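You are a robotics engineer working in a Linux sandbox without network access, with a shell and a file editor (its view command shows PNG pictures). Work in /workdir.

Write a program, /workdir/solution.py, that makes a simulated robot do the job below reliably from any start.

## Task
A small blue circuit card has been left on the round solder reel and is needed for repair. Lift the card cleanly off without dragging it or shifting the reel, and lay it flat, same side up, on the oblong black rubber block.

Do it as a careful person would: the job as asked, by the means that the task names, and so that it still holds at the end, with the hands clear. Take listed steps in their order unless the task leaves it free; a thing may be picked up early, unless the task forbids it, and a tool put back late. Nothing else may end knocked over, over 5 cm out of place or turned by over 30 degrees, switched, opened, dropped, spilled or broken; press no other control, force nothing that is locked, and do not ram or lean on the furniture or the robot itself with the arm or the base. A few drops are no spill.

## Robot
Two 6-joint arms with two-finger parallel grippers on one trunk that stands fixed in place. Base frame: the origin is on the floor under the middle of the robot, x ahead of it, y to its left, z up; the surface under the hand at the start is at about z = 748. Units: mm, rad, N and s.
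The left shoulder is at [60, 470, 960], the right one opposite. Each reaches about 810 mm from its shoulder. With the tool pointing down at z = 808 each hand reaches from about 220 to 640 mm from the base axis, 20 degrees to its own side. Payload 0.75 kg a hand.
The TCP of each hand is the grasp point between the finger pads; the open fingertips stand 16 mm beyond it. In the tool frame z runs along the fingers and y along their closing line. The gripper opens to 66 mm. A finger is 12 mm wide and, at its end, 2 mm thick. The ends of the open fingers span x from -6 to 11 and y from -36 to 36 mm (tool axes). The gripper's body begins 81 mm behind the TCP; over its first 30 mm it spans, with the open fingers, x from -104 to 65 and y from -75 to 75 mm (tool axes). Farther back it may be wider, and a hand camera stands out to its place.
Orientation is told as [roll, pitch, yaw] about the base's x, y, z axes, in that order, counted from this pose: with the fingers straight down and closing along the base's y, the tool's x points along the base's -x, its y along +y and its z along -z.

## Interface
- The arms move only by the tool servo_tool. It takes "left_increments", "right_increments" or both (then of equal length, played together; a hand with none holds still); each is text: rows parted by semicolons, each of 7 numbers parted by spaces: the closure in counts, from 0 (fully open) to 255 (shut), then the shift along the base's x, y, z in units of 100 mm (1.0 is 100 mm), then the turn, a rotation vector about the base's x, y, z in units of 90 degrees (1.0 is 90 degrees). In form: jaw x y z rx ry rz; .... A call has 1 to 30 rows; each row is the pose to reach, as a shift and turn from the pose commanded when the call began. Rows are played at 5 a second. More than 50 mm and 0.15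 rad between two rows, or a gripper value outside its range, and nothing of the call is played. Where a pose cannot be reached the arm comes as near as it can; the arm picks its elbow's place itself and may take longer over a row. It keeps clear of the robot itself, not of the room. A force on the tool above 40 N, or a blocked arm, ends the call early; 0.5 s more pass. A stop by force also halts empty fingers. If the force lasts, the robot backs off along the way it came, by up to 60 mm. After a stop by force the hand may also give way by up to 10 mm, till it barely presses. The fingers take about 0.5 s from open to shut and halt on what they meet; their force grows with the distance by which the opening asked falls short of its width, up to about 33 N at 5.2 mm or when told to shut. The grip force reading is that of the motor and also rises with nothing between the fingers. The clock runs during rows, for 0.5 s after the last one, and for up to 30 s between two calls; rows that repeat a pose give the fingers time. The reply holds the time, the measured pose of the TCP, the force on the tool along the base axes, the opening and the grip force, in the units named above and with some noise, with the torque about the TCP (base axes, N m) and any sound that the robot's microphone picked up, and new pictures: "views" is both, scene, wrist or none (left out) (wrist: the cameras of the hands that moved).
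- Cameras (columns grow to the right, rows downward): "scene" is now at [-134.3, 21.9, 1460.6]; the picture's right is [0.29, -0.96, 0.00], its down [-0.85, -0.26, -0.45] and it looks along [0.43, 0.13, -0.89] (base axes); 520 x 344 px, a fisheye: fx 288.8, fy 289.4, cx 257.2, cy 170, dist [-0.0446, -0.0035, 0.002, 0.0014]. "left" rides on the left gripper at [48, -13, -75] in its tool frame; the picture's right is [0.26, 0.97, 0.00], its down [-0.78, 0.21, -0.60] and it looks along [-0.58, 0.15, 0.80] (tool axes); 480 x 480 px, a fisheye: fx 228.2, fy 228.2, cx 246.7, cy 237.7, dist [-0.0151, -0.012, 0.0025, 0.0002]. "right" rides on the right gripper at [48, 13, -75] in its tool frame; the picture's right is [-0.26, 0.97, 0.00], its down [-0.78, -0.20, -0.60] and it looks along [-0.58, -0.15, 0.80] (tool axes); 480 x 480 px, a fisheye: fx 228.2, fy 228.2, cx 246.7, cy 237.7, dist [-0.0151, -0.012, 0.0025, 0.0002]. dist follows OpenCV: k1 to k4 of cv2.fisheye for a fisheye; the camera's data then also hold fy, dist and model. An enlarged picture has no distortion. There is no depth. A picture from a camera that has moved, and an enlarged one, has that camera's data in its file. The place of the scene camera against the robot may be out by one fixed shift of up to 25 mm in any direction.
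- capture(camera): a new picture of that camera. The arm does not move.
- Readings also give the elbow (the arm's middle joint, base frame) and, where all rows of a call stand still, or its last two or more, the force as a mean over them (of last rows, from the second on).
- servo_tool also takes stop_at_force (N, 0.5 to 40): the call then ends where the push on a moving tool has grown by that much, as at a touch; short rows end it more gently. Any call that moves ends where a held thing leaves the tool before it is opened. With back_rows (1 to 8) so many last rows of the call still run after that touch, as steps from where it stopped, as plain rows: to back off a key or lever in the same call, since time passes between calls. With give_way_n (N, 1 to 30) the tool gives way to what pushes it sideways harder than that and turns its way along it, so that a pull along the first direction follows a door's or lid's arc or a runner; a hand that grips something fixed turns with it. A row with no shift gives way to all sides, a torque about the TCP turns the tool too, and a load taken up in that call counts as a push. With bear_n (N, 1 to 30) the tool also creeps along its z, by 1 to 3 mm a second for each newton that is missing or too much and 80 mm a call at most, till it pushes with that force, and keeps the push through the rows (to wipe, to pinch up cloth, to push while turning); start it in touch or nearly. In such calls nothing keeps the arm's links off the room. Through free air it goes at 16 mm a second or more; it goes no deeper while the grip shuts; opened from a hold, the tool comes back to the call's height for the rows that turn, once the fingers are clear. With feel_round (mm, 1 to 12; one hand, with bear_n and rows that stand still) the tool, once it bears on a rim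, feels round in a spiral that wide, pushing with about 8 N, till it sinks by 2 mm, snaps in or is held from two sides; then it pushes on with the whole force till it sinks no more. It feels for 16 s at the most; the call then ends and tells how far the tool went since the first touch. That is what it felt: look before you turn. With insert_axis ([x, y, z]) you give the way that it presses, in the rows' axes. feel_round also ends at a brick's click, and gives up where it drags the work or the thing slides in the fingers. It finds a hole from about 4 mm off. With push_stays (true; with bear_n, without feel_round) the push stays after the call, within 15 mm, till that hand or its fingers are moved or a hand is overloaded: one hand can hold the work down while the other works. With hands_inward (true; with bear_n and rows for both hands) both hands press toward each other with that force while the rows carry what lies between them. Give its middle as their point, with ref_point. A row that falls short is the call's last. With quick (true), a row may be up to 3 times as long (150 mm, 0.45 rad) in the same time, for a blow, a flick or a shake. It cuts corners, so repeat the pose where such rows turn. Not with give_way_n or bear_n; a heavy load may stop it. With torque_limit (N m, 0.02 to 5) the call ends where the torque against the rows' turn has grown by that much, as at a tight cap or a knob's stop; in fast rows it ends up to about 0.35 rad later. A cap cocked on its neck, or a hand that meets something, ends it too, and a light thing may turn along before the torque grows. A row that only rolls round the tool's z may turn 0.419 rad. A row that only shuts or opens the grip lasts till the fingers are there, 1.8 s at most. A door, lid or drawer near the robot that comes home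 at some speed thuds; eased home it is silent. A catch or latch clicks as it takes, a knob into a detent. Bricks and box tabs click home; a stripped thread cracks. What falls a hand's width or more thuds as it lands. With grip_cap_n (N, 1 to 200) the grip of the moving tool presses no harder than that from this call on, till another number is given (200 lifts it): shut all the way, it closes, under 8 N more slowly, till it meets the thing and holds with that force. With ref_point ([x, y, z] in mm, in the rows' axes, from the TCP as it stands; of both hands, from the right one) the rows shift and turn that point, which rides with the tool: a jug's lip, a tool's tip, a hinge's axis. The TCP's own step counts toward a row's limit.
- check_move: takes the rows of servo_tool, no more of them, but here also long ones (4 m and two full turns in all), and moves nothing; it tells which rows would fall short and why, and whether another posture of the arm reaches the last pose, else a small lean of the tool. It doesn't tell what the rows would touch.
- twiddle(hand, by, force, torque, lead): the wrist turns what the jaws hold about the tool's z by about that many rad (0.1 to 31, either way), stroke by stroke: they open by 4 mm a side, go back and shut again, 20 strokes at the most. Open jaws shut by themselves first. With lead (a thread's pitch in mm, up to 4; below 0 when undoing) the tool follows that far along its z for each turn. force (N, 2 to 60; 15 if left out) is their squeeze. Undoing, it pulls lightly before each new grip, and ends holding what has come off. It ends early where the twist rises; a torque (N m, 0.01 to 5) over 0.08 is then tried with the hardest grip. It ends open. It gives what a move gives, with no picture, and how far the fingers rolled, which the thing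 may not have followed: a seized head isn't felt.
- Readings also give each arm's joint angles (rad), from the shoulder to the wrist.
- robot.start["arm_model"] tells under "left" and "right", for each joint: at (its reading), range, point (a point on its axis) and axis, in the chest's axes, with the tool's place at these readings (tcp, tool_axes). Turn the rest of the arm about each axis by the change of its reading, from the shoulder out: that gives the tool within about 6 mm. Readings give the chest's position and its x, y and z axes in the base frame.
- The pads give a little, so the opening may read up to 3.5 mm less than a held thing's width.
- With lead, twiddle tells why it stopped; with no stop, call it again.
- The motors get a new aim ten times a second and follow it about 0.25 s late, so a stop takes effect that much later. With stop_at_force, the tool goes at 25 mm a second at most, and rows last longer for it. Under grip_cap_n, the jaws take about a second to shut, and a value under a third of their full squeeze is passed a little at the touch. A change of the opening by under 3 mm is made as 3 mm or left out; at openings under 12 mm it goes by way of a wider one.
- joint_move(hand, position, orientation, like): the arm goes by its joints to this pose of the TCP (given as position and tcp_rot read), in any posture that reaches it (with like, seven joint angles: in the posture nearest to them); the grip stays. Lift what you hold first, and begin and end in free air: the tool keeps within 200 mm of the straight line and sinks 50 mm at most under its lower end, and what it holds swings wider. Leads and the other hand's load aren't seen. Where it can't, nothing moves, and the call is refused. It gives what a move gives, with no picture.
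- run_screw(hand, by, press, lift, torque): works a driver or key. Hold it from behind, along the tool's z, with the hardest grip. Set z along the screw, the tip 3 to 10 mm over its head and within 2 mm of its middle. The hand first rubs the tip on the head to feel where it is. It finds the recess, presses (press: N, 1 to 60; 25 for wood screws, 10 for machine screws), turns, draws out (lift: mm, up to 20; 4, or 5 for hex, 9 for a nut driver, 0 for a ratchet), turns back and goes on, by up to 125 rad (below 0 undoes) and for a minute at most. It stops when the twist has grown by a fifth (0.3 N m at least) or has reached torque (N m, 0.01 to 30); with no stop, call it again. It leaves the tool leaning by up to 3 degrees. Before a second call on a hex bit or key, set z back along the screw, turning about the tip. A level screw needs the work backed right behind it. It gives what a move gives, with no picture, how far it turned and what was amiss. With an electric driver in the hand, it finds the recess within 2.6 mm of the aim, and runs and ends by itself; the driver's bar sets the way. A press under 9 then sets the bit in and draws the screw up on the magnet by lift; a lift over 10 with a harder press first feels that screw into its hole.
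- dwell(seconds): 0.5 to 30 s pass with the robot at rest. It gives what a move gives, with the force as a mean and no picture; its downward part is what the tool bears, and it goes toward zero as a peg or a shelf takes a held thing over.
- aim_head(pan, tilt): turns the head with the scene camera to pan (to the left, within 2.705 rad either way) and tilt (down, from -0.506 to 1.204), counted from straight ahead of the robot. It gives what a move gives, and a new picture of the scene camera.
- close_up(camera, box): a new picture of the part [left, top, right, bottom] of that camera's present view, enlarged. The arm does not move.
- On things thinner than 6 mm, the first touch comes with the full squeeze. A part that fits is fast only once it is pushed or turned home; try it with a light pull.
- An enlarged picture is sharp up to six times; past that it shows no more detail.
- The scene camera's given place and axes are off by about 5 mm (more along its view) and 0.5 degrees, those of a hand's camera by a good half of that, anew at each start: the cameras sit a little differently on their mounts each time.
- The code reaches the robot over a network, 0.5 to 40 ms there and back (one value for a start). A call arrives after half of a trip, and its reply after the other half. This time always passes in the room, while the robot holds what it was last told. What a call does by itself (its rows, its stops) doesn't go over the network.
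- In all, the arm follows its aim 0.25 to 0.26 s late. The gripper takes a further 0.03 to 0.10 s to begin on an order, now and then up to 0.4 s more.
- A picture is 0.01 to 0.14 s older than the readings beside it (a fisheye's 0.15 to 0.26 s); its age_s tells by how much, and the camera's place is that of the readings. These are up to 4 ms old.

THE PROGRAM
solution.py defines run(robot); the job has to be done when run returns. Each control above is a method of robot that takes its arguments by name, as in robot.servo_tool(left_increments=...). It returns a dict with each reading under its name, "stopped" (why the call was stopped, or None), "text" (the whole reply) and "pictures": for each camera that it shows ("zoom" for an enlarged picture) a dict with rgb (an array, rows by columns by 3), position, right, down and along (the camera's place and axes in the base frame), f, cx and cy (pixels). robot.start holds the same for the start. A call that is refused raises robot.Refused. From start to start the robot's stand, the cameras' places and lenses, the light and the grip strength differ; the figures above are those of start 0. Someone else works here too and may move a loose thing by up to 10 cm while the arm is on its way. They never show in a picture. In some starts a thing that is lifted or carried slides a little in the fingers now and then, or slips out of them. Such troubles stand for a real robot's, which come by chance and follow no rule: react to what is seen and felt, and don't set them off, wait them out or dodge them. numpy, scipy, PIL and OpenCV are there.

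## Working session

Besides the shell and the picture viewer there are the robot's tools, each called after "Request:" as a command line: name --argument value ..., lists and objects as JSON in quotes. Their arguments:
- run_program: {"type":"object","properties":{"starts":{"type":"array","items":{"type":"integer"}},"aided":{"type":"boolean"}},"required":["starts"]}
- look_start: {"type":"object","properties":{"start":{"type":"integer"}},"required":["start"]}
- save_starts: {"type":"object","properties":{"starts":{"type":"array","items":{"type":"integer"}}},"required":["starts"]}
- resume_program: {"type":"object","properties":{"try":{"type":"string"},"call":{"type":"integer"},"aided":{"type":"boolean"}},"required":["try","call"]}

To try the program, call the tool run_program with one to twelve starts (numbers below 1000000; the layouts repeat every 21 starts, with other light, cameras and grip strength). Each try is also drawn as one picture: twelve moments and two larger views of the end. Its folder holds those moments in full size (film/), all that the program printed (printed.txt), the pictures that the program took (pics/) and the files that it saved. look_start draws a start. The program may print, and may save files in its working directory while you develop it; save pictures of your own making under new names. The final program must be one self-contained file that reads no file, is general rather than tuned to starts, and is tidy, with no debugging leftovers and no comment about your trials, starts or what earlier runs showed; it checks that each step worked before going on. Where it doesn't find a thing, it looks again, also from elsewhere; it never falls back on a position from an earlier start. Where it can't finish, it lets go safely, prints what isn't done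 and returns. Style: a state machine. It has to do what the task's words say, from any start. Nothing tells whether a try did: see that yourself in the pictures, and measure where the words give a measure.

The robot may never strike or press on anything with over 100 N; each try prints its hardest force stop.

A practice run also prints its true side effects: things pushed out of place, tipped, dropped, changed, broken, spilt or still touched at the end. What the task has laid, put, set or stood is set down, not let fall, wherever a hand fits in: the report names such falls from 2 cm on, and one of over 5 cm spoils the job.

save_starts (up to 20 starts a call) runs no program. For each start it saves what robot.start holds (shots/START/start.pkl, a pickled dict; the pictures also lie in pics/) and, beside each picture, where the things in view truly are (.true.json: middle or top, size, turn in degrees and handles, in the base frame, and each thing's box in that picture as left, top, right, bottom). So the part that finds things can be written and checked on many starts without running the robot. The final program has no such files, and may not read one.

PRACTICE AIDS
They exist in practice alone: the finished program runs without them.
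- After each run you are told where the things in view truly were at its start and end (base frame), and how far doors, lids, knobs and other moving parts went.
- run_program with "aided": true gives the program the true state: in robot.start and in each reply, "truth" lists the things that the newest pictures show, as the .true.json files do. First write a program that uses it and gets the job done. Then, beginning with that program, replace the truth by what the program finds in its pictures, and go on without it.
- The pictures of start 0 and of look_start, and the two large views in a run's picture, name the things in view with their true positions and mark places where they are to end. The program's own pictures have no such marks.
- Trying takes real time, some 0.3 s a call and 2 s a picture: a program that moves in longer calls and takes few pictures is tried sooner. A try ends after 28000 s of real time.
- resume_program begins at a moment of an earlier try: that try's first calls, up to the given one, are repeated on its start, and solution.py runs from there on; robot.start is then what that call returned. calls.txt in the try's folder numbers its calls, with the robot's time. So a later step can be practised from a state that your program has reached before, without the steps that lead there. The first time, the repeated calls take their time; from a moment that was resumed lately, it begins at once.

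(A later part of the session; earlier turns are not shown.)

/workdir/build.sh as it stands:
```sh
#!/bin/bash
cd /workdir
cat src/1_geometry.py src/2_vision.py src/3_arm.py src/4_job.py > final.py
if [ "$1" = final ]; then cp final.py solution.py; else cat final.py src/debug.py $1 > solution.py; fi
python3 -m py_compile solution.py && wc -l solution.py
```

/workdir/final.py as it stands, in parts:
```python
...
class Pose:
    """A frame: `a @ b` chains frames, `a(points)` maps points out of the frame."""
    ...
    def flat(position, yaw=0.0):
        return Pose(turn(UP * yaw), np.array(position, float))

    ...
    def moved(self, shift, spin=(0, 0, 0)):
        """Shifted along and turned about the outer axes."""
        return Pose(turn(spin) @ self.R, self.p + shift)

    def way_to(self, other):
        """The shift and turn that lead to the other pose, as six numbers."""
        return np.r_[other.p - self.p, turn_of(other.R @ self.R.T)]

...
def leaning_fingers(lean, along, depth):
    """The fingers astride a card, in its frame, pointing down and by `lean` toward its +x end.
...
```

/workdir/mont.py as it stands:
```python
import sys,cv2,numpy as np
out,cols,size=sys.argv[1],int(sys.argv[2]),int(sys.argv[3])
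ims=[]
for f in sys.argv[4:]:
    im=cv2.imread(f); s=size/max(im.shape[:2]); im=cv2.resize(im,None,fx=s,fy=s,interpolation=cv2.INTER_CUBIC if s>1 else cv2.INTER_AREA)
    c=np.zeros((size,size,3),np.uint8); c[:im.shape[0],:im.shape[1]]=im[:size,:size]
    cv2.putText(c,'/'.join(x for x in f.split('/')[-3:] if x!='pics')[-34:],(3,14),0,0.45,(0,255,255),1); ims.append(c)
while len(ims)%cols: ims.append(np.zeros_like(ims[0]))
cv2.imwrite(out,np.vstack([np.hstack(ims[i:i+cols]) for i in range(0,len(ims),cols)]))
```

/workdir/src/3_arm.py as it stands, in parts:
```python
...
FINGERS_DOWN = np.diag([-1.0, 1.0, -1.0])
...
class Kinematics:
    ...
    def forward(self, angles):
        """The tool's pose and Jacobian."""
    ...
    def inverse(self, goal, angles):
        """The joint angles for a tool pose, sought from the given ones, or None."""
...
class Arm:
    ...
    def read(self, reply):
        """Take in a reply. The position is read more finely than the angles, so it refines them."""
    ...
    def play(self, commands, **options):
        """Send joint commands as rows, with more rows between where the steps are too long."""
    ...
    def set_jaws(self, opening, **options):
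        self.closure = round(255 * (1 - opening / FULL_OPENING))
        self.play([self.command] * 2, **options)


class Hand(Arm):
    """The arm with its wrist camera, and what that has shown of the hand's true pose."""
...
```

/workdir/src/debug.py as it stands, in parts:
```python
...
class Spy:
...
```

Request:
run_program --starts '[0,1,2]' --aided true

```text
start 0: the program ran to its end; ended at 49 s after 41 calls; force stops 0; side effects: spare board is still touched; picture: runs/011_start0/film.png
truly, at the start (base frame, mm): blue spare phone board middle [478.0, -15.0, 788.0], turned -92.0 degrees; black hard rubber block middle [385.0, 75.0, 766.0], turned -80.0 degrees; solder reel middle [487.0, -24.0, 775.0], turned -90.0 degrees; zoom knob middle [395.0, 265.0, 947.0], turned to 60.0 degrees (shut 0.0, open 240.0); microscope head middle [426.0, 260.0, 939.0], slid to -0.5 (shut -20.0, open 30.0); ring lamp dial middle [378.0, 267.0, 866.0], turned to 0.0 degrees (shut 0.0, open 180.0); gold screwdriver middle [423.0, -139.0, 767.0], turned -9.0 degrees; small phone display middle [394.0, -128.0, 761.0], turned -136.0 degrees; syringe plunger middle [450.0, -148.0, 780.0], slid to 0.0 (shut 0.0, open 45.0); steel tweezers leaf middle [373.0, -45.0, 767.0], turned to -0.0 degrees (shut 0.0, open 4.0); steel tweezers middle [380.0, -36.0, 767.0], turned 77.0 degrees; hot-air gun middle [428.0, 139.0, 789.0], turned -61.0 degrees; narrow charging board middle [405.0, -76.0, 762.0], turned -171.0 degrees; grey rubber boot middle [412.0, -158.0, 762.0], turned -115.0 degrees; cream paper strip middle [421.0, -104.0, 760.0], its own corners [[408.0, -99.0, 760.0], [408.0, -109.0, 760.0], [434.0, -109.0, 760.0], [434.0, -99.0, 760.0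]], 100% lying open; paper scrap middle [449.0, -128.0, 760.0], its own corners [[433.0, -117.0, 760.0], [431.0, -134.0, 760.0], [465.0, -138.0, 760.0], [467.0, -121.0, 760.0]], 100% lying open
truly, at the end (base frame, mm): blue spare phone board middle [384.0, 74.0, 778.0], turned -80.0 degrees; black hard rubber block middle [384.0, 75.0, 766.0], turned -79.0 degrees; burnt charging port middle [408.0, 24.0, 765.0], turned -89.0 degrees; hot-air gun middle [429.0, 137.0, 789.0], turned -61.0 degrees; red silicone mat middle [450.0, 52.0, 761.0], turned -90.0 degrees; phone board middle [421.0, 14.0, 764.0], turned -89.0 degrees; steel tweezers leaf middle [373.0, -45.0, 767.0], turned to -0.0 degrees (shut 0.0, open 4.0); steel tweezers middle [380.0, -36.0, 767.0], turned 77.0 degrees; small shield can middle [435.0, -66.0, 761.0], turned -90.0 degrees; narrow charging board middle [405.0, -76.0, 762.0], turned -171.0 degrees; scrap microphone board middle [451.0, -78.0, 763.0], turned -162.0 degrees; ring lamp dial middle [378.0, 267.0, 866.0], turned to 0.0 degrees (shut 0.0, open 180.0); cream paper strip middle [421.0, -104.0, 760.0], its own corners [[408.0, -99.0, 760.0], [408.0, -109.0, 760.0], [434.0, -109.0, 760.0], [434.0, -99.0, 760.0]], 100% lying open; green wiping cloth middle [475.0, -94.0, 764.0], its own corners [[436.0, -66.0, 762.0], [437.0, -124.0, 763.0], [511.0, -120.0, 768.0], [514.0, -68.0, 768.0]], 93% lying open; zoom knob middle [395.0, 265.0, 947.0], turned to 60.0 degrees (shut 0.0, open 240.0); clear tape roll middle [585.0, 32.0, 768.0], turned 28.0 degrees
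truly, parts that move: zoom knob turns from 0 (shut) to 240 (open) degrees: 60 at the start, 60 to 60 on the way, 60 at the end; microscope head slides from -20 (shut) to 30 (open) mm: -0.5 at the start, -0.5 to -0.5 on the way, -0.5 at the end; ring lamp dial turns from 0 (shut) to 180 (open) degrees: 0 at the start, 0 to 0 on the way, 0 at the end; syringe plunger slides from 0 (shut) to 45 (open) mm: 0 at the start, 0 to 0 on the way, 0 at the end; steel tweezers leaf turns from 0 (shut) to 4 (open) degrees: -0 at the start, -0 to -0 on the way, -0 at the end; focus knob turns from -200 (shut) to 300 (open) degrees: -4.9 at the start, -4.9 to -4.9 on the way, -4.9 at the end
Not done.

start 1: the program ran to its end; ended at 45 s after 40 calls; force stops 0; side effects: spare board is still touched; picture: runs/011_start1/film.png
truly, at the start (base frame, mm): blue spare phone board middle [429.0, 34.0, 788.0], turned -92.0 degrees; black hard rubber block middle [335.0, 125.0, 766.0], turned -80.0 degrees; solder reel middle [437.0, 26.0, 775.0], turned -90.0 degrees; zoom knob middle [345.0, 315.0, 947.0], turned to 60.0 degrees (shut 0.0, open 240.0); microscope head middle [376.0, 310.0, 939.0], slid to -0.3 (shut -20.0, open 30.0); ring lamp dial middle [328.0, 317.0, 866.0], turned to 0.0 degrees (shut 0.0, open 180.0); focus knob middle [515.0, 291.0, 863.0], turned to -3.2 degrees (shut -200.0, open 300.0); hot-air gun middle [378.0, 188.0, 789.0], turned -61.0 degrees; syringe plunger middle [400.0, -98.0, 780.0], slid to 0.0 (shut 0.0, open 45.0); gold screwdriver middle [373.0, -89.0, 767.0], turned -9.0 degrees; grey rubber boot middle [362.0, -107.0, 762.0], turned -115.0 degrees; small phone display middle [344.0, -78.0, 761.0], turned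 -136.0 degrees; cream paper strip middle [371.0, -54.0, 760.0], its own corners [[358.0, -49.0, 760.0], [358.0, -59.0, 760.0], [384.0, -59.0, 760.0], [384.0, -49.0, 760.0]], 100% lying open; paper scrap middle [399.0, -78.0, 760.0], its own corners [[383.0, -67.0, 760.0], [381.0, -84.0, 760.0], [415.0, -88.0, 760.0], [417.0, -71.0, 760.0]], 100% lying open; narrow charging board middle [355.0, -26.0, 762.0], turned -171.0 degrees; flux syringe middle [469.0, -103.0, 776.0], turned 175.0 degrees
truly, at the end (base frame, mm): blue spare phone board middle [337.0, 63.0, 804.0], turned -80.0 degrees; black hard rubber block middle [335.0, 125.0, 766.0], turned -80.0 degrees; solder reel middle [437.0, 26.0, 775.0], turned -90.0 degrees; phone board middle [371.0, 64.0, 764.0], turned -89.0 degrees; steel tweezers leaf middle [323.0, 5.0, 767.0], turned to -0.0 degrees (shut 0.0, open 4.0); steel tweezers middle [330.0, 14.0, 767.0], turned 77.0 degrees; red silicone mat middle [400.0, 102.0, 761.0], turned -90.0 degrees; narrow charging board middle [355.0, -26.0, 762.0], turned -171.0 degrees; small shield can middle [385.0, -15.0, 761.0], turned -90.0 degrees; scrap microphone board middle [401.0, -28.0, 763.0], turned -162.0 degrees; hot-air gun middle [379.0, 188.0, 789.0], turned -61.0 degrees; cream paper strip middle [371.0, -54.0, 760.0], its own corners [[358.0, -49.0, 760.0], [358.0, -59.0, 760.0], [384.0, -59.0, 760.0], [384.0, -49.0, 760.0]], 100% lying open; green wiping cloth middle [425.0, -44.0, 764.0], its own corners [[386.0, -16.0, 762.0], [387.0, -74.0, 763.0], [461.0, -70.0, 768.0], [464.0, -18.0, 768.0]], 93% lying open; small phone display middle [344.0, -78.0, 761.0], turned -136.0 degrees; gold screwdriver middle [373.0, -89.0, 767.0], turned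 -9.0 degrees; paper scrap middle [399.0, -78.0, 760.0], its own corners [[383.0, -67.0, 760.0], [381.0, -84.0, 760.0], [415.0, -88.0, 760.0], [417.0, -71.0, 760.0]], 100% lying open
truly, parts that move: zoom knob turns from 0 (shut) to 240 (open) degrees: 60 at the start, 60 to 60 on the way, 60 at the end; microscope head slides from -20 (shut) to 30 (open) mm: -0.3 at the start, -0.3 to -0.3 on the way, -0.3 at the end; ring lamp dial turns from 0 (shut) to 180 (open) degrees: 0 at the start, 0 to 0 on the way, 0 at the end; focus knob turns from -200 (shut) to 300 (open) degrees: -3.2 at the start, -3.2 to -3.2 on the way, -3.2 at the end; syringe plunger slides from 0 (shut) to 45 (open) mm: 0 at the start, 0 to 0 on the way, 0 at the end; steel tweezers leaf turns from 0 (shut) to 4 (open) degrees: -0 at the start, -0 to -0 on the way, -0 at the end
Not done.

start 2: the program ran to its end; ended at 34 s after 28 calls; force stops 0; side effects: none; picture: runs/011_start2/film.png
truly, at the start (base frame, mm): blue spare phone board middle [430.0, -16.0, 788.0], turned -92.0 degrees; black hard rubber block middle [335.0, 75.0, 766.0], turned -80.0 degrees; solder reel middle [437.0, -24.0, 775.0], turned -90.0 degrees; zoom knob middle [345.0, 265.0, 947.0], turned to 60.0 degrees (shut 0.0, open 240.0); microscope head middle [376.0, 260.0, 939.0], slid to -0.3 (shut -20.0, open 30.0); ring lamp dial middle [328.0, 267.0, 866.0], turned to 0.0 degrees (shut 0.0, open 180.0); steel tweezers leaf middle [323.0, -45.0, 767.0], turned to -0.0 degrees (shut 0.0, open 4.0); steel tweezers middle [330.0, -36.0, 767.0], turned 77.0 degrees; narrow charging board middle [355.0, -76.0, 762.0], turned -171.0 degrees; small phone display middle [344.0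, -128.0, 761.0], turned -136.0 degrees; gold screwdriver middle [373.0, -139.0, 767.0], turned -9.0 degrees; cream paper strip middle [371.0, -104.0, 760.0], its own corners [[358.0, -99.0, 760.0], [358.0, -109.0, 760.0], [384.0, -109.0, 760.0], [384.0, -99.0, 760.0]], 100% lying open; syringe plunger middle [400.0, -148.0, 780.0], slid to 0.0 (shut 0.0, open 45.0); phone board middle [371.0, 14.0, 764.0], turned -89.0 degrees; scrap microphone board middle [401.0, -78.0, 763.0], turned -162.0 degrees; paper scrap middle [399.0, -128.0, 760.0], its own corners [[383.0, -117.0, 760.0], [381.0, -134.0, 760.0], [415.0, -138.0, 760.0], [417.0, -121.0, 760.0]], 100% lying open
truly, at the end (base frame, mm): blue spare phone board middle [405.0, -3.0, 765.0], turned -96.0 degrees; black hard rubber block middle [335.0, 75.0, 766.0], turned -80.0 degrees; solder reel middle [437.0, -24.0, 775.0], turned -90.0 degrees; burnt charging port middle [358.0, 24.0, 765.0], turned -90.0 degrees; phone board middle [371.0, 14.0, 764.0], turned -90.0 degrees; red silicone mat middle [400.0, 52.0, 761.0], turned -90.0 degrees; steel tweezers middle [330.0, -36.0, 767.0], turned 77.0 degrees; steel tweezers leaf middle [323.0, -45.0, 767.0], turned to -0.0 degrees (shut 0.0, open 4.0); small shield can middle [385.0, -65.0, 761.0], turned -90.0 degrees; narrow charging board middle [355.0, -76.0, 762.0], turned -171.0 degrees; scrap microphone board middle [401.0, -78.0, 763.0], turned -162.0 degrees; cream paper strip middle [371.0, -104.0, 760.0], its own corners [[358.0, -99.0, 760.0], [358.0, -109.0, 760.0], [384.0, -109.0, 760.0], [384.0, -99.0, 760.0]], 100% lying open; green wiping cloth middle [425.0, -94.0, 764.0], its own corners [[386.0, -66.0, 762.0], [387.0, -124.0, 763.0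], [461.0, -120.0, 768.0], [464.0, -68.0, 768.0]], 93% lying open; hot-air gun middle [379.0, 138.0, 789.0], turned -61.0 degrees; stubby blue screwdriver middle [515.0, -30.0, 764.0], turned 37.0 degrees; small phone display middle [344.0, -128.0, 761.0], turned -136.0 degrees
truly, parts that move: zoom knob turns from 0 (shut) to 240 (open) degrees: 60 at the start, 60 to 60 on the way, 60 at the end; microscope head slides from -20 (shut) to 30 (open) mm: -0.3 at the start, -0.3 to -0.3 on the way, -0.3 at the end; ring lamp dial turns from 0 (shut) to 180 (open) degrees: 0 at the start, 0 to 0 on the way, 0 at the end; steel tweezers leaf turns from 0 (shut) to 4 (open) degrees: -0 at the start, -0 to -0 on the way, -0 at the end; syringe plunger slides from 0 (shut) to 45 (open) mm: 0 at the start, 0 to 0 on the way, 0 at the end
CARRY was halted: stopped in row 6 (right hand): the held thing left the tool; the commanded pose is now the measured one
Not done.
```

```bash
cd /workdir && sed -n '/^GRIP_CARD/,$p' runs/011_start0/trace.txt | cut -c1-230; echo; sed -n '/^APPROACH/,$p' runs/011_start2/trace.txt | cut -c1-200; echo;  sed -n '/^GRIP_CARD/,$p' runs/011_start1/trace.txt | cut -c1-230;  python3 mont.py v/m.png 3 480 $(ls runs/011_start0/pics/*zoom.png | tail -3) $(ls runs/011_start1/pics/*zoom.png | tail -2) $(ls runs/011_start2/pics/*zoom.png | tail -1)
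```

```text
GRIP_CARD
  -> LIFT card [477.9 -12.1 787.4] y88.2 s0.2 block [381.9  77.8 765.0] y102.0 s0.0 q [0.78, 1.02, 0.81, 0.26, 1.05, 2.27] op 31.4 9.6 | blue [477.0, -14.0, 788.0] y-93.0 t0 sold [487.0, -24.0, 775.0] y-90.0 t0 blac [385.0, 75.0, 
     cornerB in card [19.1 -0.0 -1.6] lean 18.4 yaxis [0.5 0.4] card in block [-107.9  -75.2   22.4]
LIFT
   27 t=32.5 want [0.7 0.7 4.0] got [ 2.2  1.8 10.4] dq [ 0 -6  0  0  0  0] err [0 9 2 0 0 0] F18 op 31.4
   28 t=34.4 want [-2.2 -1.8  4.6] got [-1.6 -0.9  6.3] dq [ 0 -5 -9 -4 31  9] err [ 0 -1  7  0 -3 -2] F2 op 31.4
  -> CARRY card [478.4 -10.9 803.9] y88.0 s0.3 block [381.9  77.8 765.0] y102.0 s0.0 q [0.78, 1.0, 0.79, 0.26, 1.09, 2.28] op 31.4 9.1 | blue [478.0, -13.0, 805.0] y-93.0 t0 sold [487.0, -24.0, 775.0] y-90.0 t0 blac [385.0, 75.0, 
     cornerB in card [19.2 -0.0 -1.5] lean 18.4 yaxis [0.5 0.6] card in block [-106.8  -75.9   38.9]
CARRY
   30 t=37.4 want [-86.7  24.8   0.9] got [-85.3  26.3   5.6] dq [ 123 -131  252   46  -80 -165] err [ 1  7  0 -3  5  1] F9 op 31.4
   33 t=40.4 want [-11.9  62.3 -18.7] got [-12.2  63.3 -15.9] dq [  84  273 -477  -61  180  175] err [ -1  -7  24   2 -18   2] F15 op 31.4
   34 t=42.5 want [  0.3  -1.0 -13.8] got [ -1.1  -5.1 -25.1] dq [ -1   6  34   4 -41  -4] err [  2   0 -36  -2  22   2] F32 op 31.4
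  -> LOWER card [397.0  15.7 809.5] y101.8 s0.7 block [384.9  77.7 768.1] y100.7 s0.0 q [0.98, 1.14, 0.61, 0.25, 1.14, 2.28] op 31.4 9.4 | blue [383.0, 69.0, 772.0] y-80.0 t0 sold [487.0, -24.0, 775.0] y-90.0 t0 blac [384.0, 75.0,
LOWER
      nudge [0.8 5.0 4.6] [0.2 0.3 0.6] blue [383.0, 69.0, 772.0] y-80.0 t0 sold [487.0, -24.0, 775.0] y-90.0 t0 blac [384.0, 75.0, 766.0] y-79.0 t0
   36 t=44.7 want [0.7 4.8 4.6] got [1.9 5.9 7.7] dq [  0   0 -10  13  -9 -11] err [0 3 4 3 1 1] F28 op 31.4
      nudge [-0.7 -2.3 -1.7] [0.5 2.3 0.5] blue [385.0, 76.0, 779.0] y-80.0 t2 sold [486.0, -24.0, 775.0] y-90.0 t0 blac [384.0, 75.0, 766.0] y-79.0 t0
   38 t=46.8 want [-0.9 -2.4 -0.9] got [-0.8 -2.9 -1.3] dq [ 0  0  0 -5 13  9] err [ 0  1 -3  2  1  0] F17 op 31.4
      nudge [0.5 2.3 3.2] [1.1 1.7 0.6] blue [385.0, 73.0, 778.0] y-80.0 t1 sold [486.0, -24.0, 775.0] y-90.0 t0 blac [384.0, 75.0, 766.0] y-79.0 t0
   40 t=48.8 want [0.7 2.3 3.1] got [0.2 1.0 1.6] dq [-14   0   0  57  -6 -38] err [ 1  2 -7 -1  1 -1] F18 op 31.4
  -> GIVE_UP card [384.1  78.7 777.6] y101.6 s0.7 block [384.7  79.4 770.8] y101.7 s0.0 q [0.97, 1.14, 0.61, 0.31, 1.13, 2.24] op 31.4 9.5 | blue [384.0, 74.0, 778.0] y-80.0 t3 sold [486.0, -24.0, 775.0] y-90.0 t0 blac [384.0, 75.
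     cornerB in card [18.9 -0.1 -2.8] lean 20.0 yaxis [ 0.1 -1.2] card in block [-0.5  0.7  6.8]
GIVE_UP
  -> DONE card [384.1  78.7 777.6] y101.6 s0.7 block [384.7  79.4 770.8] y101.7 s0.0 q [0.97, 1.14, 0.61, 0.31, 1.13, 2.24] op 31.4 9.5 | blue [384.0, 74.0, 778.0] y-80.0 t3 sold [486.0, -24.0, 775.0] y-90.0 t0 blac [384.0, 75.0, 

APPROACH
   15 t=20.9 want [  5.5   1.4 -27.1] got [  4.5   2.1 -27.3] dq [   0  140 -200  -61  182   83] err [ 0 -3  5 -5 -6  5] F5 op 41.9
      level 0.26 tilt [-3.8  0.0 -1.7]
   17 t=23.1 want [  1.4   0.0 -14.3] got [  2.1  -0.1 -16.0] dq [ -1  26   0   0 -23  -6] err [ 0 -3  0  1  5  6] F9 op 41.9
      level 0.22 tilt [-4.0  0.1 -1.8]
      level 0.11 tilt [-4.1  0.1 -1.8]
      nudge [-0.9  0.3 -7.3] [-0.1  0.5 -0.4] blue [428.0, -15.0, 788.0] y-92.0 t0 sold [437.0, -24.0, 775.0] y-90.0 t0 blac [335.0, 75.0, 766.0] y-80.0 t0
   20 t=25.3 want [-1.0  0.1 -7.2] got [-0.7 -0.5 -6.4] dq [  0   0  28  12 -39  -4] err [ 0  1  1  4 -3  3] F5 op 41.9
      level 0.13 tilt [-4.0  0.2 -1.8]
  -> GRIP_CARD card [430.0 -19.7 792.7] y85.8 s0.0 block [336.3  76.3 765.0] y96.0 s0.0 q [0.81, 0.9, 1.05, 0.3, 0.99, 2.34] op 41.9 0.1 | blue [428.0, -15.0, 788.0] y-92.0 t0 sold [437.0, -24.0, 775.
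     cornerB in card [17.5 -0.3 -4.0] lean 18.8 yaxis [0.0 0.7] card in block [-105.3  -83.2   27.7]
GRIP_CARD
  -> LIFT card [430.6 -19.2 793.3] y85.5 s0.6 block [336.3  76.3 765.0] y96.0 s0.0 q [0.81, 0.89, 1.05, 0.3, 0.99, 2.33] op 31.4 8.4 | blue [429.0, -14.0, 789.0] y-92.0 t0 sold [437.0, -24.0, 775.0] y
     cornerB in card [17.6  0.1 -3.9] lean 18.5 yaxis [0.3 0.5] card in block [-104.8  -83.8   28.3]
LIFT
   25 t=29.7 want [0.7 0.8 4.0] got [1.8 1.4 8.1] dq [ 0 -7  0  0  0  0] err [0 7 0 0 1 0] F17 op 31.4
   26 t=31.7 want [-1.8 -1.4  6.9] got [-2.6 -1.3  8.2] dq [ 0 -9 -9 -6 31 11] err [-1  7 -9 -2  7  4] F20 op 31.4
  -> CARRY card [430.1 -18.8 810.1] y85.7 s2.1 block [336.3  76.3 765.0] y96.0 s0.0 q [0.81, 0.86, 1.05, 0.3, 1.01, 2.34] op 31.4 8.9 | blue [428.0, -13.0, 805.0] y-92.0 t1 sold [437.0, -24.0, 775.0] 
     cornerB in card [17.6  0.1 -4.2] lean 18.6 yaxis [ 0.3 -0.9] card in block [-104.4  -83.4   45.1]
CARRY
   STOPPED servo_tool stopped in row 6 (right hand): the held thing left the tool; the commanded pose is now the measured one
RECOVER
  -> GIVE_UP card [430.1 -18.8 810.1] y85.7 s2.1 block [336.3  76.3 765.0] y96.0 s0.0 q [0.91, 0.81, 1.15, 0.32, 1.0, 2.29] op 0.0 7.5 | blue [405.0, -3.0, 765.0] y-96.0 t4 sold [437.0, -24.0, 775.0] 
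GIVE_UP
  -> DONE card [430.1 -18.8 810.1] y85.7 s2.1 block [336.3  76.3 765.0] y96.0 s0.0 q [0.91, 0.81, 1.15, 0.32, 1.0, 2.29] op 0.0 7.5 | blue [405.0, -3.0, 765.0] y-96.0 t4 sold [437.0, -24.0, 775.0] y-9

GRIP_CARD
  -> LIFT card [436.1  24.1 799.1] y85.1 s0.4 block [340.7 116.7 777.0] y96.0 s0.0 q [0.82, 0.93, 1.03, 0.52, 0.83, 2.23] op 31.5 8.0 | blue [428.0, 35.0, 788.0] y-91.0 t0 sold [437.0, 26.0, 775.0] y-90.0 t0 blac [335.0, 125.0, 76
     cornerB in card [19.2 -0.1 -5.0] lean 27.8 yaxis [-1.5  1.1] card in block [-102.1  -85.1   22.1]
LIFT
   35 t=40.1 want [0.6 0.7 4.0] got [0.7 0.2 5.5] dq [ 0 -6  0  0  0  0] err [ 0  5 -3  2  0 -3] F4 op 31.5
   36 t=42.3 want [-0.7 -0.2  9.5] got [-1.1 -0.3  9.1] dq [  0 -13 -10 -11  27  17] err [ 0  0 -1  1  0 -4] F4 op 31.5
  -> CARRY card [435.7  24.2 813.6] y84.9 s0.8 block [340.7 116.7 777.0] y96.0 s0.0 q [0.82, 0.9, 1.02, 0.5, 0.85, 2.25] op 31.5 8.2 | blue [428.0, 35.0, 803.0] y-92.0 t0 sold [437.0, 26.0, 775.0] y-90.0 t0 blac [335.0, 125.0, 766
     cornerB in card [19.2 -0.2 -4.6] lean 28.1 yaxis [-1.6  1.1] card in block [-102.0  -84.8   36.6]
CARRY
   38 t=45.3 want [-91.2  28.0   1.2] got [-92.2  28.8   2.5] dq [ 134  -89  176   75  -55 -135] err [-3  4 -3  2  4 -4] F3 op 31.5
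  -> GIVE_UP card [347.0  52.8 815.8] y95.8 s0.7 block [340.7 116.7 777.0] y96.0 s0.0 q [0.96, 0.81, 1.2, 0.58, 0.79, 2.12] op 31.5 7.9 | blue [337.0, 63.0, 804.0] y-80.0 t0 sold [437.0, 26.0, 775.0] y-90.0 t0 blac [335.0, 125.0, 
GIVE_UP
  -> DONE card [347.0  52.8 815.8] y95.8 s0.7 block [340.7 116.7 777.0] y96.0 s0.0 q [0.96, 0.81, 1.2, 0.58, 0.79, 2.12] op 31.5 7.9 | blue [337.0, 63.0, 804.0] y-80.0 t0 sold [437.0, 26.0, 775.0] y-90.0 t0 blac [335.0, 125.0, 766
```

View /workdir/v/m.png

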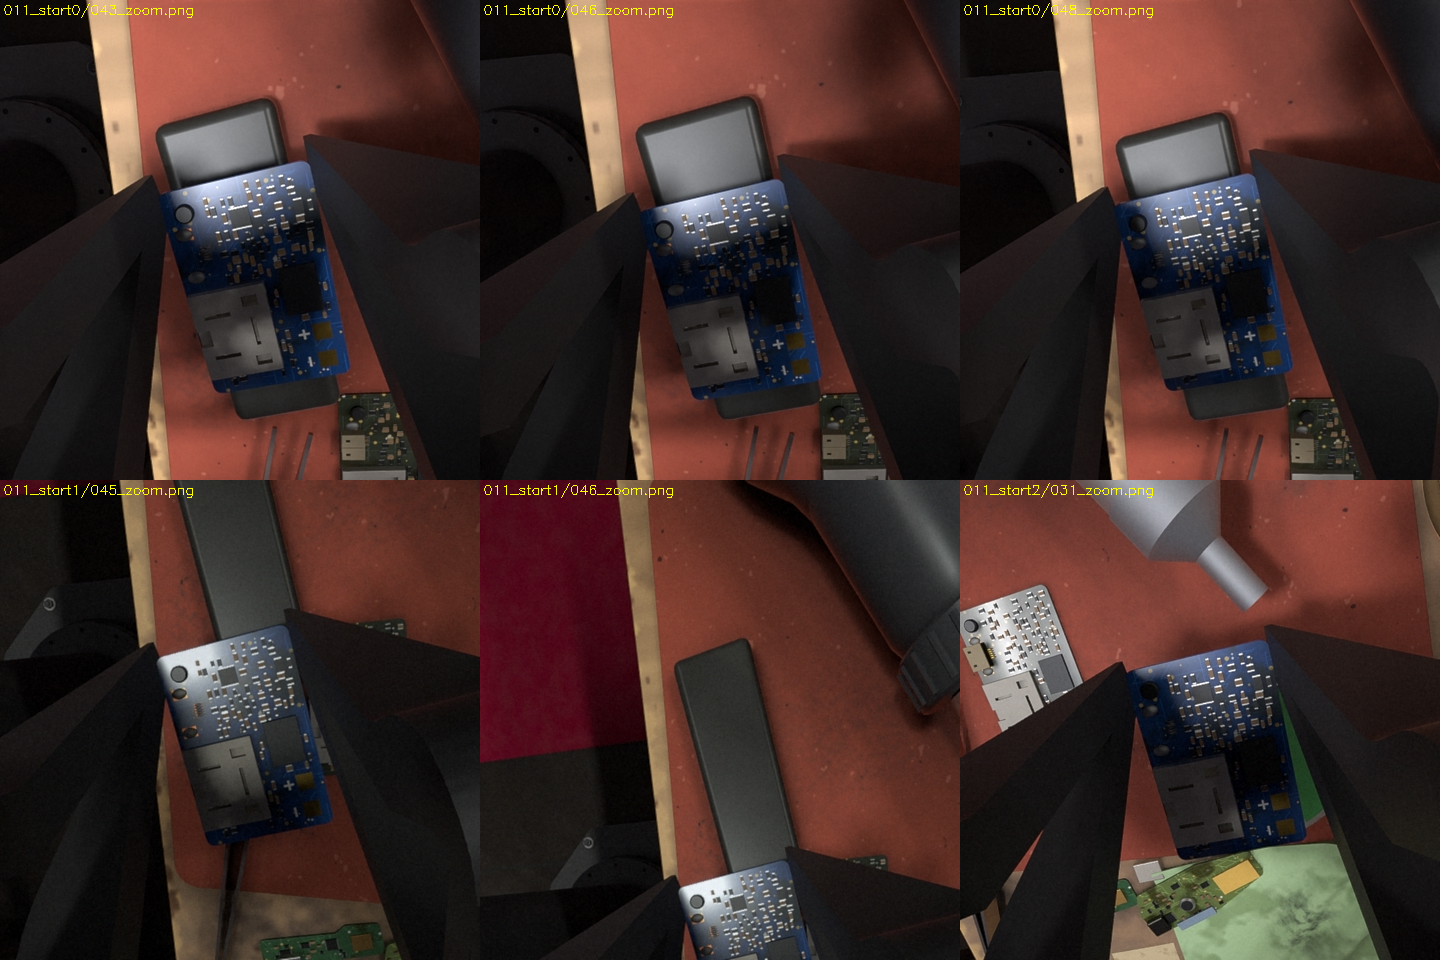

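```bash
cd /workdir && sed -n '/^APPROACH/,/^LIFT/p' runs/011_start0/trace.txt | cut -c1-160; cat > src/exp1.py <<'EOF'

def run(robot):
    robot=Spy(robot); h=Hand(robot); out=[]
    def jm(tool):
        q=h.chain.inverse(tool,h.angles); like=np.zeros(7); like[h.chain.joints]=q
        h.read(robot.joint_move(hand='right',position=tool.p.tolist(),orientation=Rotation.from_matrix(tool.R@FINGERS_DOWN).as_euler('xyz').tolist(),like=like.tolist())); h.command=q
    def rec(tag,q0): out.append((tag,h.reply['t'],h.command.copy(),h.angles.copy(),q0))
    def go(tag,tool,n,ease,hold=3):
        q0=h.angles.copy(); a=h.chain.forward(h.command)[0]; way=a.way_to(tool); path=[h.command]
        for t in np.arange(1,n+1)/n:
            s=(1-np.cos(np.pi*t))/2 if ease else t
            path.append(h.chain.inverse(a.moved(way[:3]*s,way[3:]*s),path[-1]))
        h.play(path[1:]+[path[-1]]*hold); rec(tag,q0)
    def jgo(tag,j,d,n=3):
        q0=h.angles.copy(); c=h.command.copy()
        h.play([c+np.eye(6)[j]*d*min(k,n)/n for k in range(1,n+4)]); rec(tag,q0)
    P=lambda x,y,z,yaw=90,lean=22: Pose.flat([x,y,z],np.radians(yaw))@leaning_fingers(np.radians(lean),0,0)
    jm(P(400,-30,1020)); rec('jm',h.angles)
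    A,B=P(440,-10,850),P(380,70,850,100)
    go('down',A,10,True)
    for o,k in ((42,{}),(35.5,dict(grip_cap_n=10)),(0,{}),(35.5,{}),(42,{}),(0,{}),(66,{})):
        q0=h.angles.copy(); h.set_jaws(o,**k); rec('jaw%d'%o,q0)
    for n,e in ((4,False),(12,False),(12,True)):
        go('B%d%d'%(n,e),B,n,e); go('A%d%d'%(n,e),A,n,e)
    go('B',B,12,True)
    for j in (2,4,0,3):
        for d in [10]*4+[-10]*8+[10]*4: jgo('j%d%+d'%(j,d),j,d*(0.5 if j==0 else 1)/1000)
    pickle.dump(out,open('out.pkl','wb'))
EOF
./build.sh src/exp1.py
```

```text
APPROACH
   15 t=20.9 want [ -1.8  -0.8 -21.8] got [ -1.7  -0.7 -16.5] dq [ 26  49 -42 -95  20  60] err [ 1  7  3 -1 -8  0] F15 op 42.0
      level 0.52 tilt [ 1.0 -2.2  0.5]
   17 t=23.4 want [  0.1   1.3 -19.2] got [  0.1   0.6 -24.3] dq [  0  37  -7   7 -22  -9] err [-1 -6 -4  5  8 -3] F17 op 42.0
      level 0.30 tilt [ 1.2 -1.9  0.6]
      nudge [0.4 0.2 3.9] [ 0.0 -0.1  0.1] blue [477.0, -14.0, 788.0] y-92.0 t0 sold [487.0, -24.0, 775.0] y-90.0 t0 blac [385.0, 75.0, 766.0] y-80.0 t0
   19 t=25.4 want [0.4 0.2 3.9] got [-0.1 -0.8  3.7] dq [  0   0 -14  -3  17   0] err [ 0  1 -2  4 -3 -4] F13 op 42.0
      level 0.24 tilt [ 1.0 -2.0  0.5]
      level 0.19 tilt [ 1.1 -2.0  0.6]
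      nudge [ 0.3  1.3 -7.9] [ 0.6 -0.2 -0.0] blue [477.0, -14.0, 788.0] y-92.0 t0 sold [487.0, -24.0, 775.0] y-90.0 t0 blac [385.0, 75.0, 766.0] y-80.0 t0
   22 t=27.6 want [ 0.2  1.1 -7.8] got [ 0.7  1.8 -7.0] dq [  0   0  30  10 -46 -12] err [ 0  0  3 -2  1  0] F16 op 42.0
      level 0.29 tilt [ 0.9 -1.8  0.5]
  -> GRIP_CARD card [477.5 -12.2 787.3] y88.7 s0.0 block [381.9  77.8 765.0] y102.0 s0.0 q [0.78, 1.02, 0.82, 0.26, 1.04, 2.26] op 42.0 0.0 | blue [477.0, -14.0
     cornerB in card [18.8 -0.4 -4.1] lean 18.6 yaxis [-0.1  0.6] card in block [-107.9  -74.8   22.3]
GRIP_CARD
  -> LIFT card [477.9 -12.1 787.4] y88.2 s0.2 block [381.9  77.8 765.0] y102.0 s0.0 q [0.78, 1.02, 0.81, 0.26, 1.05, 2.27] op 31.4 9.6 | blue [477.0, -14.0, 788
     cornerB in card [19.1 -0.0 -1.6] lean 18.4 yaxis [0.5 0.4] card in block [-107.9  -75.2   22.4]
LIFT
963 solution.py
```

Request:
run_program --starts '[0]' --aided true

```text
start 0: the program ran to its end; ended at 149 s after 80 calls; force stops 0; side effects: none; picture: runs/012_start0/film.png
truly, at the start (base frame, mm): blue spare phone board middle [478.0, -15.0, 788.0], turned -92.0 degrees; black hard rubber block middle [385.0, 75.0, 766.0], turned -80.0 degrees; solder reel middle [487.0, -24.0, 775.0], turned -90.0 degrees; zoom knob middle [395.0, 265.0, 947.0], turned to 60.0 degrees (shut 0.0, open 240.0); microscope head middle [426.0, 260.0, 939.0], slid to -0.5 (shut -20.0, open 30.0); ring lamp dial middle [378.0, 267.0, 866.0], turned to 0.0 degrees (shut 0.0, open 180.0); gold screwdriver middle [423.0, -139.0, 767.0], turned -9.0 degrees; small phone display middle [394.0, -128.0, 761.0], turned -136.0 degrees; syringe plunger middle [450.0, -148.0, 780.0], slid to 0.0 (shut 0.0, open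 45.0); steel tweezers leaf middle [373.0, -45.0, 767.0], turned to -0.0 degrees (shut 0.0, open 4.0); steel tweezers middle [380.0, -36.0, 767.0], turned 77.0 degrees; hot-air gun middle [428.0, 139.0, 789.0], turned -61.0 degrees; narrow charging board middle [405.0, -76.0, 762.0], turned -171.0 degrees; grey rubber boot middle [412.0, -158.0, 762.0], turned -115.0 degrees; cream paper strip middle [421.0, -104.0, 760.0], its own corners [[408.0, -99.0, 760.0], [408.0, -109.0, 760.0], [434.0, -109.0, 760.0], [434.0, -99.0, 760.0]], 100% lying open; paper scrap middle [449.0, -128.0, 760.0], its own corners [[433.0, -117.0, 760.0], [431.0, -134.0, 760.0], [465.0, -138.0, 760.0], [467.0, -121.0, 760.0]], 100% lying open
truly, at the end (base frame, mm): blue spare phone board middle [477.0, -14.0, 788.0], turned -92.0 degrees; black hard rubber block middle [385.0, 75.0, 766.0], turned -80.0 degrees; solder reel middle [487.0, -24.0, 775.0], turned -90.0 degrees; burnt charging port middle [408.0, 24.0, 765.0], turned -89.0 degrees; phone board middle [421.0, 14.0, 764.0], turned -89.0 degrees; red silicone mat middle [450.0, 52.0, 761.0], turned -90.0 degrees; hot-air gun middle [428.0, 138.0, 789.0], turned -61.0 degrees; steel tweezers leaf middle [373.0, -45.0, 767.0], turned to -0.0 degrees (shut 0.0, open 4.0); steel tweezers middle [380.0, -36.0, 767.0], turned 77.0 degrees; small shield can middle [435.0, -66.0, 761.0], turned -90.0 degrees; narrow charging board middle [405.0, -76.0, 762.0], turned -171.0 degrees; zoom knob middle [395.0, 265.0, 947.0], turned to 60.0 degrees (shut 0.0, open 240.0); scrap microphone board middle [451.0, -78.0, 763.0], turned -162.0 degrees; microscope head middle [426.0, 260.0, 939.0], slid to -0.5 (shut -20.0, open 30.0); cream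 paper strip middle [421.0, -104.0, 760.0], its own corners [[408.0, -99.0, 760.0], [408.0, -109.0, 760.0], [434.0, -109.0, 760.0], [434.0, -99.0, 760.0]], 100% lying open; green wiping cloth middle [475.0, -94.0, 764.0], its own corners [[436.0, -66.0, 762.0], [437.0, -124.0, 763.0], [511.0, -120.0, 768.0], [514.0, -68.0, 768.0]], 93% lying open
truly, parts that move: zoom knob turns from 0 (shut) to 240 (open) degrees: 60 at the start, 60 to 60 on the way, 60 at the end; microscope head slides from -20 (shut) to 30 (open) mm: -0.5 at the start, -0.5 to -0.5 on the way, -0.5 at the end; ring lamp dial turns from 0 (shut) to 180 (open) degrees: 0 at the start, 0 to 0 on the way, 0 at the end; syringe plunger slides from 0 (shut) to 45 (open) mm: 0 at the start, 0 to 0 on the way, 0 at the end; steel tweezers leaf turns from 0 (shut) to 4 (open) degrees: -0 at the start, -0 to -0 on the way, -0 at the end
```

```bash
cd /workdir && cat > e1.py <<'EOF'
import pickle,sys,numpy as np
for tag,t,c,q,q0 in pickle.load(open(sys.argv[1]+'/out.pkl','rb')):
    print('%-7s'%tag,'lag',' '.join('%4.0f'%x for x in (c-q)*1e3),' moved',' '.join('%4.0f'%x for x in (q-q0)*1e3), ' q2 %.2f'%q[2] if tag[0]!='j' or tag=='jm' else '')
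EOF
python3 e1.py runs/012_start0
```

```text
jm      lag   -2   -8  -11    4   -9    2  moved    0    0    0    0    0    0  q2 0.99
down    lag   -3  -11   -5    8  -10   -6  moved  -27  264  108   45 -351 -136  q2 1.10
jaw42   lag   -1  -15    1    3  -10   -3  moved   -2    4   -6    5    0   -3 
jaw35   lag   -1  -15    2    3  -10   -3  moved   -0    0   -0   -0   -0   -0 
jaw0    lag   -0  -16    3    3  -10   -3  moved   -0    1   -1   -0   -0   -0 
jaw35   lag   -1  -17    3    3   -9   -3  moved    0    1   -1    0   -1   -0 
jaw42   lag   -0  -17    5    3  -10   -3  moved   -0    1   -1   -0    1    0 
jaw0    lag    0  -18    5    1   -9   -3  moved   -1    1   -0    2   -0    0 
jaw66   lag    0  -18    4    1   -9   -3  moved    0   -0    1    0   -1   -0 
B40     lag    3   -9  -12   -1    0    2  moved  156  140 -265  -14  123   24  q2 0.83
A40     lag   -5  -54    9    3  -10   -6  moved -150 -104  260   12 -121  -21  q2 1.09
B120    lag    1   -4  -20    1    4    4  moved  153   99 -252  -14  117   19  q2 0.83
A120    lag   -2  -49    0    7   -7   -5  moved -155 -103  260   11 -121  -20  q2 1.10
B121    lag    3   -3  -25    1   12   -2  moved  153  102 -256  -11  113   26  q2 0.84
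A121    lag   -3  -48   -1    5   -3   -1  moved -152 -103  257   13 -116  -30  q2 1.10
B       lag   -1   -7  -17    6    7   -7  moved  156  107 -266  -18  122   35  q2 0.83
j2+10   lag   -1  -11   -6    6    2    0  moved    0    4   -0    0    4   -7 
j2+10   lag   -0  -12    4    2   -0    0  moved   -0    1    0    4    3    0 
j2+10   lag   -1  -13   -2    2    3    4  moved    0    1   16   -0   -3   -4 
j2+10   lag   -1  -14   -4   -1    3    5  moved   -0    0   12    3   -0   -1 
j2-10   lag   -0  -14   -8   -1   -4    0  moved   -0    0   -6   -0    7    5 
j2-10   lag   -0  -14   -3    2   -5   -2  moved   -0   -0  -15   -3    1    2 
j2-10   lag   -0  -15   -7    2   -5   -2  moved    0    1   -7   -0   -0   -0 
j2-10   lag   -0  -14   -4    6   -6   -2  moved    0   -0  -13   -4    1    0 
j2-10   lag   -0  -17    5    6  -13   -3  moved   -0    3  -18    0    7    1 
j2-10   lag   -0  -18   -1    6   -9   -3  moved   -0    1   -4    0   -4   -0 
j2-10   lag   -0  -19   -4    4   -3   -2  moved    0    1   -7    2   -5   -1 
j2-10   lag   -0  -19  -10    2   -0    2  moved    0    0   -4    2   -3   -4 
j2+10   lag    0  -19  -11    1    5    4  moved   -0    0   11    1   -5   -2 
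j2+10   lag   -1  -19    1    2   -9    2  moved    1   -1   -2   -1   14    2 
j2+10   lag    0  -20   -8    1    2    2  moved   -1    1   19    1  -11   -0 
j2+10   lag    0  -20  -12    1    2    5  moved   -0   -0   13   -0    1   -3 
j4+10   lag    0  -20  -10    1    7    5  moved   -0    1   -2    0    4    0 
j4+10   lag    0  -20   -4    2    1    2  moved    0   -0   -6   -1   16    3 
j4+10   lag    0  -21   -2    2   -1   -2  moved   -0    1   -2   -0   12    4 
j4+10   lag    0  -21  -16    2   10   -2  moved    0   -0   14   -0   -1    0 
j4-10   lag    0  -21  -11    2   -1   -2  moved    0    1   -5    0    2   -0 
j4-10   lag    0  -20    7    2  -15   -2  moved   -0   -1  -18   -0    3    0 
j4-10   lag    0  -21    6    4  -12   -5  moved   -0    1    1   -2  -13    3 
j4-10   lag   -0  -21    2    6   -5   -5  moved    0    0    4   -2  -17    0 
j4-10   lag   -0  -22   -6    2   -1   -2  moved   -0    1    8    4  -14   -3 
j4-10   lag   -0  -22   -6    1  -10    0  moved    0   -0   -0    1   -1   -2 
j4-10   lag   -0  -22   -2    2   -6   -5  moved    0   -0   -4   -1  -15    5 
j4-10   lag   -0  -22   -2    1   -9    0  moved    0    0   -0    1   -7   -5 
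j4+10   lag   -0  -22   -6   -1    4    2  moved   -0   -0    4    2   -3   -2 
j4+10   lag   -0  -21   -6    1   -4    0  moved   -0   -0   -0   -2   18    2 
j4+10   lag    0  -23   -7    1    6    0  moved   -0    1    1    0    0   -0 
j4+10   lag   -0  -22   -8    2   -0   -3  moved    0   -1    1   -1   16    3 
j0+10   lag    2  -22   -5    2   -2   -3  moved    3    1   -3    0    1   -0 
j0+10   lag    1  -22   -5    4   -2   -5  moved    6    0   -0   -2    1    2 
j0+10   lag    1  -22   -4    5   -2   -5  moved    5   -0   -0   -1   -0    0 
j0+10   lag   -0  -23   -4    7    0   -7  moved    7    0    0   -2   -2    2 
j0-10   lag   -5  -23   -5    8    0   -7  moved   -0    0    1   -0    0   -0 
j0-10   lag   -4  -23   -4    8    0   -3  moved   -5    0   -1   -0   -0   -4 
j0-10   lag   -1  -22   -5    0   -0   -2  moved   -8   -0    1    7    1   -1 
j0-10   lag    0  -22   -2   -1   -2    4  moved   -6   -0   -2    2    2   -6 
j0-10   lag   -0  -23   -1   -1   -4    0  moved   -5    1   -2    0    2    4 
j0-10   lag   -2  -23  -10    1    3    2  moved   -3   -0    9   -2   -7   -2 
j0-10   lag   -3  -23  -11    1    4    2  moved   -4    0    1   -0   -1   -0 
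j0-10   lag   -4  -22  -11    2    4   -2  moved   -4   -0   -0   -1    0    4 
j0+10   lag    0  -23  -10    4    4   -3  moved    1    0   -0   -2   -0    1 
j0+10   lag    2  -22  -11    4    3   -3  moved    3   -1    1   -0    1   -0 
j0+10   lag    2  -22  -10    6    2   -3  moved    5    1   -1   -2    0    0 
j0+10   lag    3  -23  -14    1    9    2  moved    4    0    4    4   -7   -5 
j3+10   lag    2  -22  -14    6    3    2  moved    0   -0   -0    5    6    0 
j3+10   lag    0  -22   -6    1   -4   -2  moved    2   -0   -8   15    8    4 
j3+10   lag   -0  -22   -4    6   -4   -2  moved    1   -0   -1    5   -0    0 
j3+10   lag   -0  -22   -4    4   -3    0  moved    0    0   -0   12   -1   -2 
j3-10   lag   -1  -23   -4   -4   -1    0  moved    0    0   -0   -2   -2    0 
j3-10   lag   -1  -23   -4    4   -1   -3  moved    1   -0    0  -19    0    3 
j3-10   lag   -1  -23   -4    5   -1   -5  moved   -0    0   -0  -10   -0    2 
j3-10   lag   -0  -23   -8   -5    3   -3  moved   -0    0    4   -0   -4   -2 
j3-10   lag   -1  -23   -8   -4   -0    2  moved    0    0   -0  -11    3   -5 
j3-10   lag   -0  -23   -1   -4   -7    0  moved   -0    0   -7  -10    7    2 
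j3-10   lag   -1  -23    2   -3   -8    0  moved    0    0   -2  -11    1   -0 
j3-10   lag   -0  -22   -5   -5   -2    2  moved   -0   -1    6   -8   -6   -2 
j3+10   lag   -0  -23   -5    5   -2    2  moved    0    0    0   -0    0    0 
j3+10   lag   -0  -23   -8    5    0    0  moved    0    1    3   10   -3    2 
j3+10   lag   -1  -23   -8    3    2    0  moved    0   -0    0   12   -1    0 
j3+10   lag   -0  -23   -8    8   -0    0  moved   -0   -0   -1    5    2   -0 
```

```bash
cd /workdir && cat > src/exp1.py <<'EOF'

def run(robot):
    robot=Spy(robot); h=Hand(robot); out=[]
    def jq(q):
        tool=h.chain.forward(q)[0]; like=np.zeros(7); like[h.chain.joints]=q
        h.read(robot.joint_move(hand='right',position=tool.p.tolist(),orientation=Rotation.from_matrix(tool.R@FINGERS_DOWN).as_euler('xyz').tolist(),like=like.tolist())); h.command=q
    def jm(tag,tool):
        q0=h.angles.copy(); jq(h.chain.inverse(tool,h.angles)); rec(tag,q0)
    def rec(tag,q0): out.append((tag,h.reply['t'],h.command.copy(),h.angles.copy(),q0))
    def jgo(tag,j,d,n=3):
        q0=h.angles.copy(); jq(h.command+np.eye(6)[j]*d); rec(tag,q0)
    P=lambda x,y,z,yaw=90,lean=22: Pose.flat([x,y,z],np.radians(yaw))@leaning_fingers(np.radians(lean),0,0)
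    jm('jm',P(400,-30,1020))
    A,B=P(440,-10,850),P(380,70,850,100)
    jm('down',A)
    for o,k in ((42,{}),(35.5,dict(grip_cap_n=10)),(0,{}),(42,{})):
        q0=h.angles.copy(); h.set_jaws(o,**k); rec('jaw%d'%o,q0)
    for n in range(2):
        jm('B',B); jm('A',A)
    jm('B',B)
    for j in (2,4,1):
        for d in [10]*4+[-10]*8+[10]*4: jgo('j%d%+d'%(j,d),j,d/1000)
    pickle.dump(out,open('out.pkl','wb')); print(h.reply['text'][:200])
EOF
./build.sh src/exp1.py; sed -i "s/print('%-7s'%tag,/print('%-7s %5.1f'%(tag,t),/" e1.py
```

```text
958 solution.py
```

Request:
run_program --starts '[0]' --aided true

```text
start 0: the program ran to its end; ended at 49 s after 59 calls; force stops 0; side effects: none; picture: runs/013_start0/film.png
truly, at the start (base frame, mm): blue spare phone board middle [478.0, -15.0, 788.0], turned -92.0 degrees; black hard rubber block middle [385.0, 75.0, 766.0], turned -80.0 degrees; solder reel middle [487.0, -24.0, 775.0], turned -90.0 degrees; zoom knob middle [395.0, 265.0, 947.0], turned to 60.0 degrees (shut 0.0, open 240.0); microscope head middle [426.0, 260.0, 939.0], slid to -0.5 (shut -20.0, open 30.0); ring lamp dial middle [378.0, 267.0, 866.0], turned to 0.0 degrees (shut 0.0, open 180.0); gold screwdriver middle [423.0, -139.0, 767.0], turned -9.0 degrees; small phone display middle [394.0, -128.0, 761.0], turned -136.0 degrees; syringe plunger middle [450.0, -148.0, 780.0], slid to 0.0 (shut 0.0, open 45.0); steel tweezers leaf middle [373.0, -45.0, 767.0], turned to -0.0 degrees (shut 0.0, open 4.0); steel tweezers middle [380.0, -36.0, 767.0], turned 77.0 degrees; hot-air gun middle [428.0, 139.0, 789.0], turned -61.0 degrees; narrow charging board middle [405.0, -76.0, 762.0], turned -171.0 degrees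; grey rubber boot middle [412.0, -158.0, 762.0], turned -115.0 degrees; cream paper strip middle [421.0, -104.0, 760.0], its own corners [[408.0, -99.0, 760.0], [408.0, -109.0, 760.0], [434.0, -109.0, 760.0], [434.0, -99.0, 760.0]], 100% lying open; paper scrap middle [449.0, -128.0, 760.0], its own corners [[433.0, -117.0, 760.0], [431.0, -134.0, 760.0], [465.0, -138.0, 760.0], [467.0, -121.0, 760.0]], 100% lying open
truly, at the end (base frame, mm): blue spare phone board middle [477.0, -14.0, 788.0], turned -92.0 degrees; black hard rubber block middle [385.0, 75.0, 766.0], turned -80.0 degrees; solder reel middle [487.0, -24.0, 775.0], turned -90.0 degrees; burnt charging port middle [408.0, 24.0, 765.0], turned -89.0 degrees; phone board middle [421.0, 14.0, 764.0], turned -89.0 degrees; red silicone mat middle [450.0, 52.0, 761.0], turned -90.0 degrees; hot-air gun middle [428.0, 138.0, 789.0], turned -61.0 degrees; steel tweezers leaf middle [373.0, -45.0, 767.0], turned to -0.0 degrees (shut 0.0, open 4.0); steel tweezers middle [380.0, -36.0, 767.0], turned 77.0 degrees; zoom knob middle [395.0, 265.0, 947.0], turned to 60.0 degrees (shut 0.0, open 240.0); small shield can middle [435.0, -66.0, 761.0], turned -90.0 degrees; narrow charging board middle [405.0, -76.0, 762.0], turned -171.0 degrees; scrap microphone board middle [451.0, -78.0, 763.0], turned -162.0 degrees; microscope head middle [426.0, 260.0, 939.0], slid to -0.5 (shut -20.0, open 30.0); cream paper strip middle [421.0, -104.0, 760.0], its own corners [[408.0, -99.0, 760.0], [408.0, -109.0, 760.0], [434.0, -109.0, 760.0], [434.0, -99.0, 760.0]], 100% lying open; green wiping cloth middle [475.0, -94.0, 764.0], its own corners [[436.0, -66.0, 762.0], [437.0, -124.0, 763.0], [511.0, -120.0, 768.0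], [514.0, -68.0, 768.0]], 93% lying open
truly, parts that move: zoom knob turns from 0 (shut) to 240 (open) degrees: 60 at the start, 60 to 60 on the way, 60 at the end; microscope head slides from -20 (shut) to 30 (open) mm: -0.5 at the start, -0.5 to -0.5 on the way, -0.5 at the end; ring lamp dial turns from 0 (shut) to 180 (open) degrees: 0 at the start, 0 to 0 on the way, 0 at the end; syringe plunger slides from 0 (shut) to 45 (open) mm: 0 at the start, 0 to 0 on the way, 0 at the end; steel tweezers leaf turns from 0 (shut) to 4 (open) degrees: -0 at the start, -0 to -0 on the way, -0 at the end
t: 49.2
left_position: [308.7, 174.6, 1056.9]
left_tcp_rot: [0.01, 0.005, -0.002]
left_force: [-0.2, 0.4, 0.0]
left_torque: [0.0, 0.0, 0.0]
left_opening: 66.0
left_grasp_force: 0.0
left_joint angles:
```

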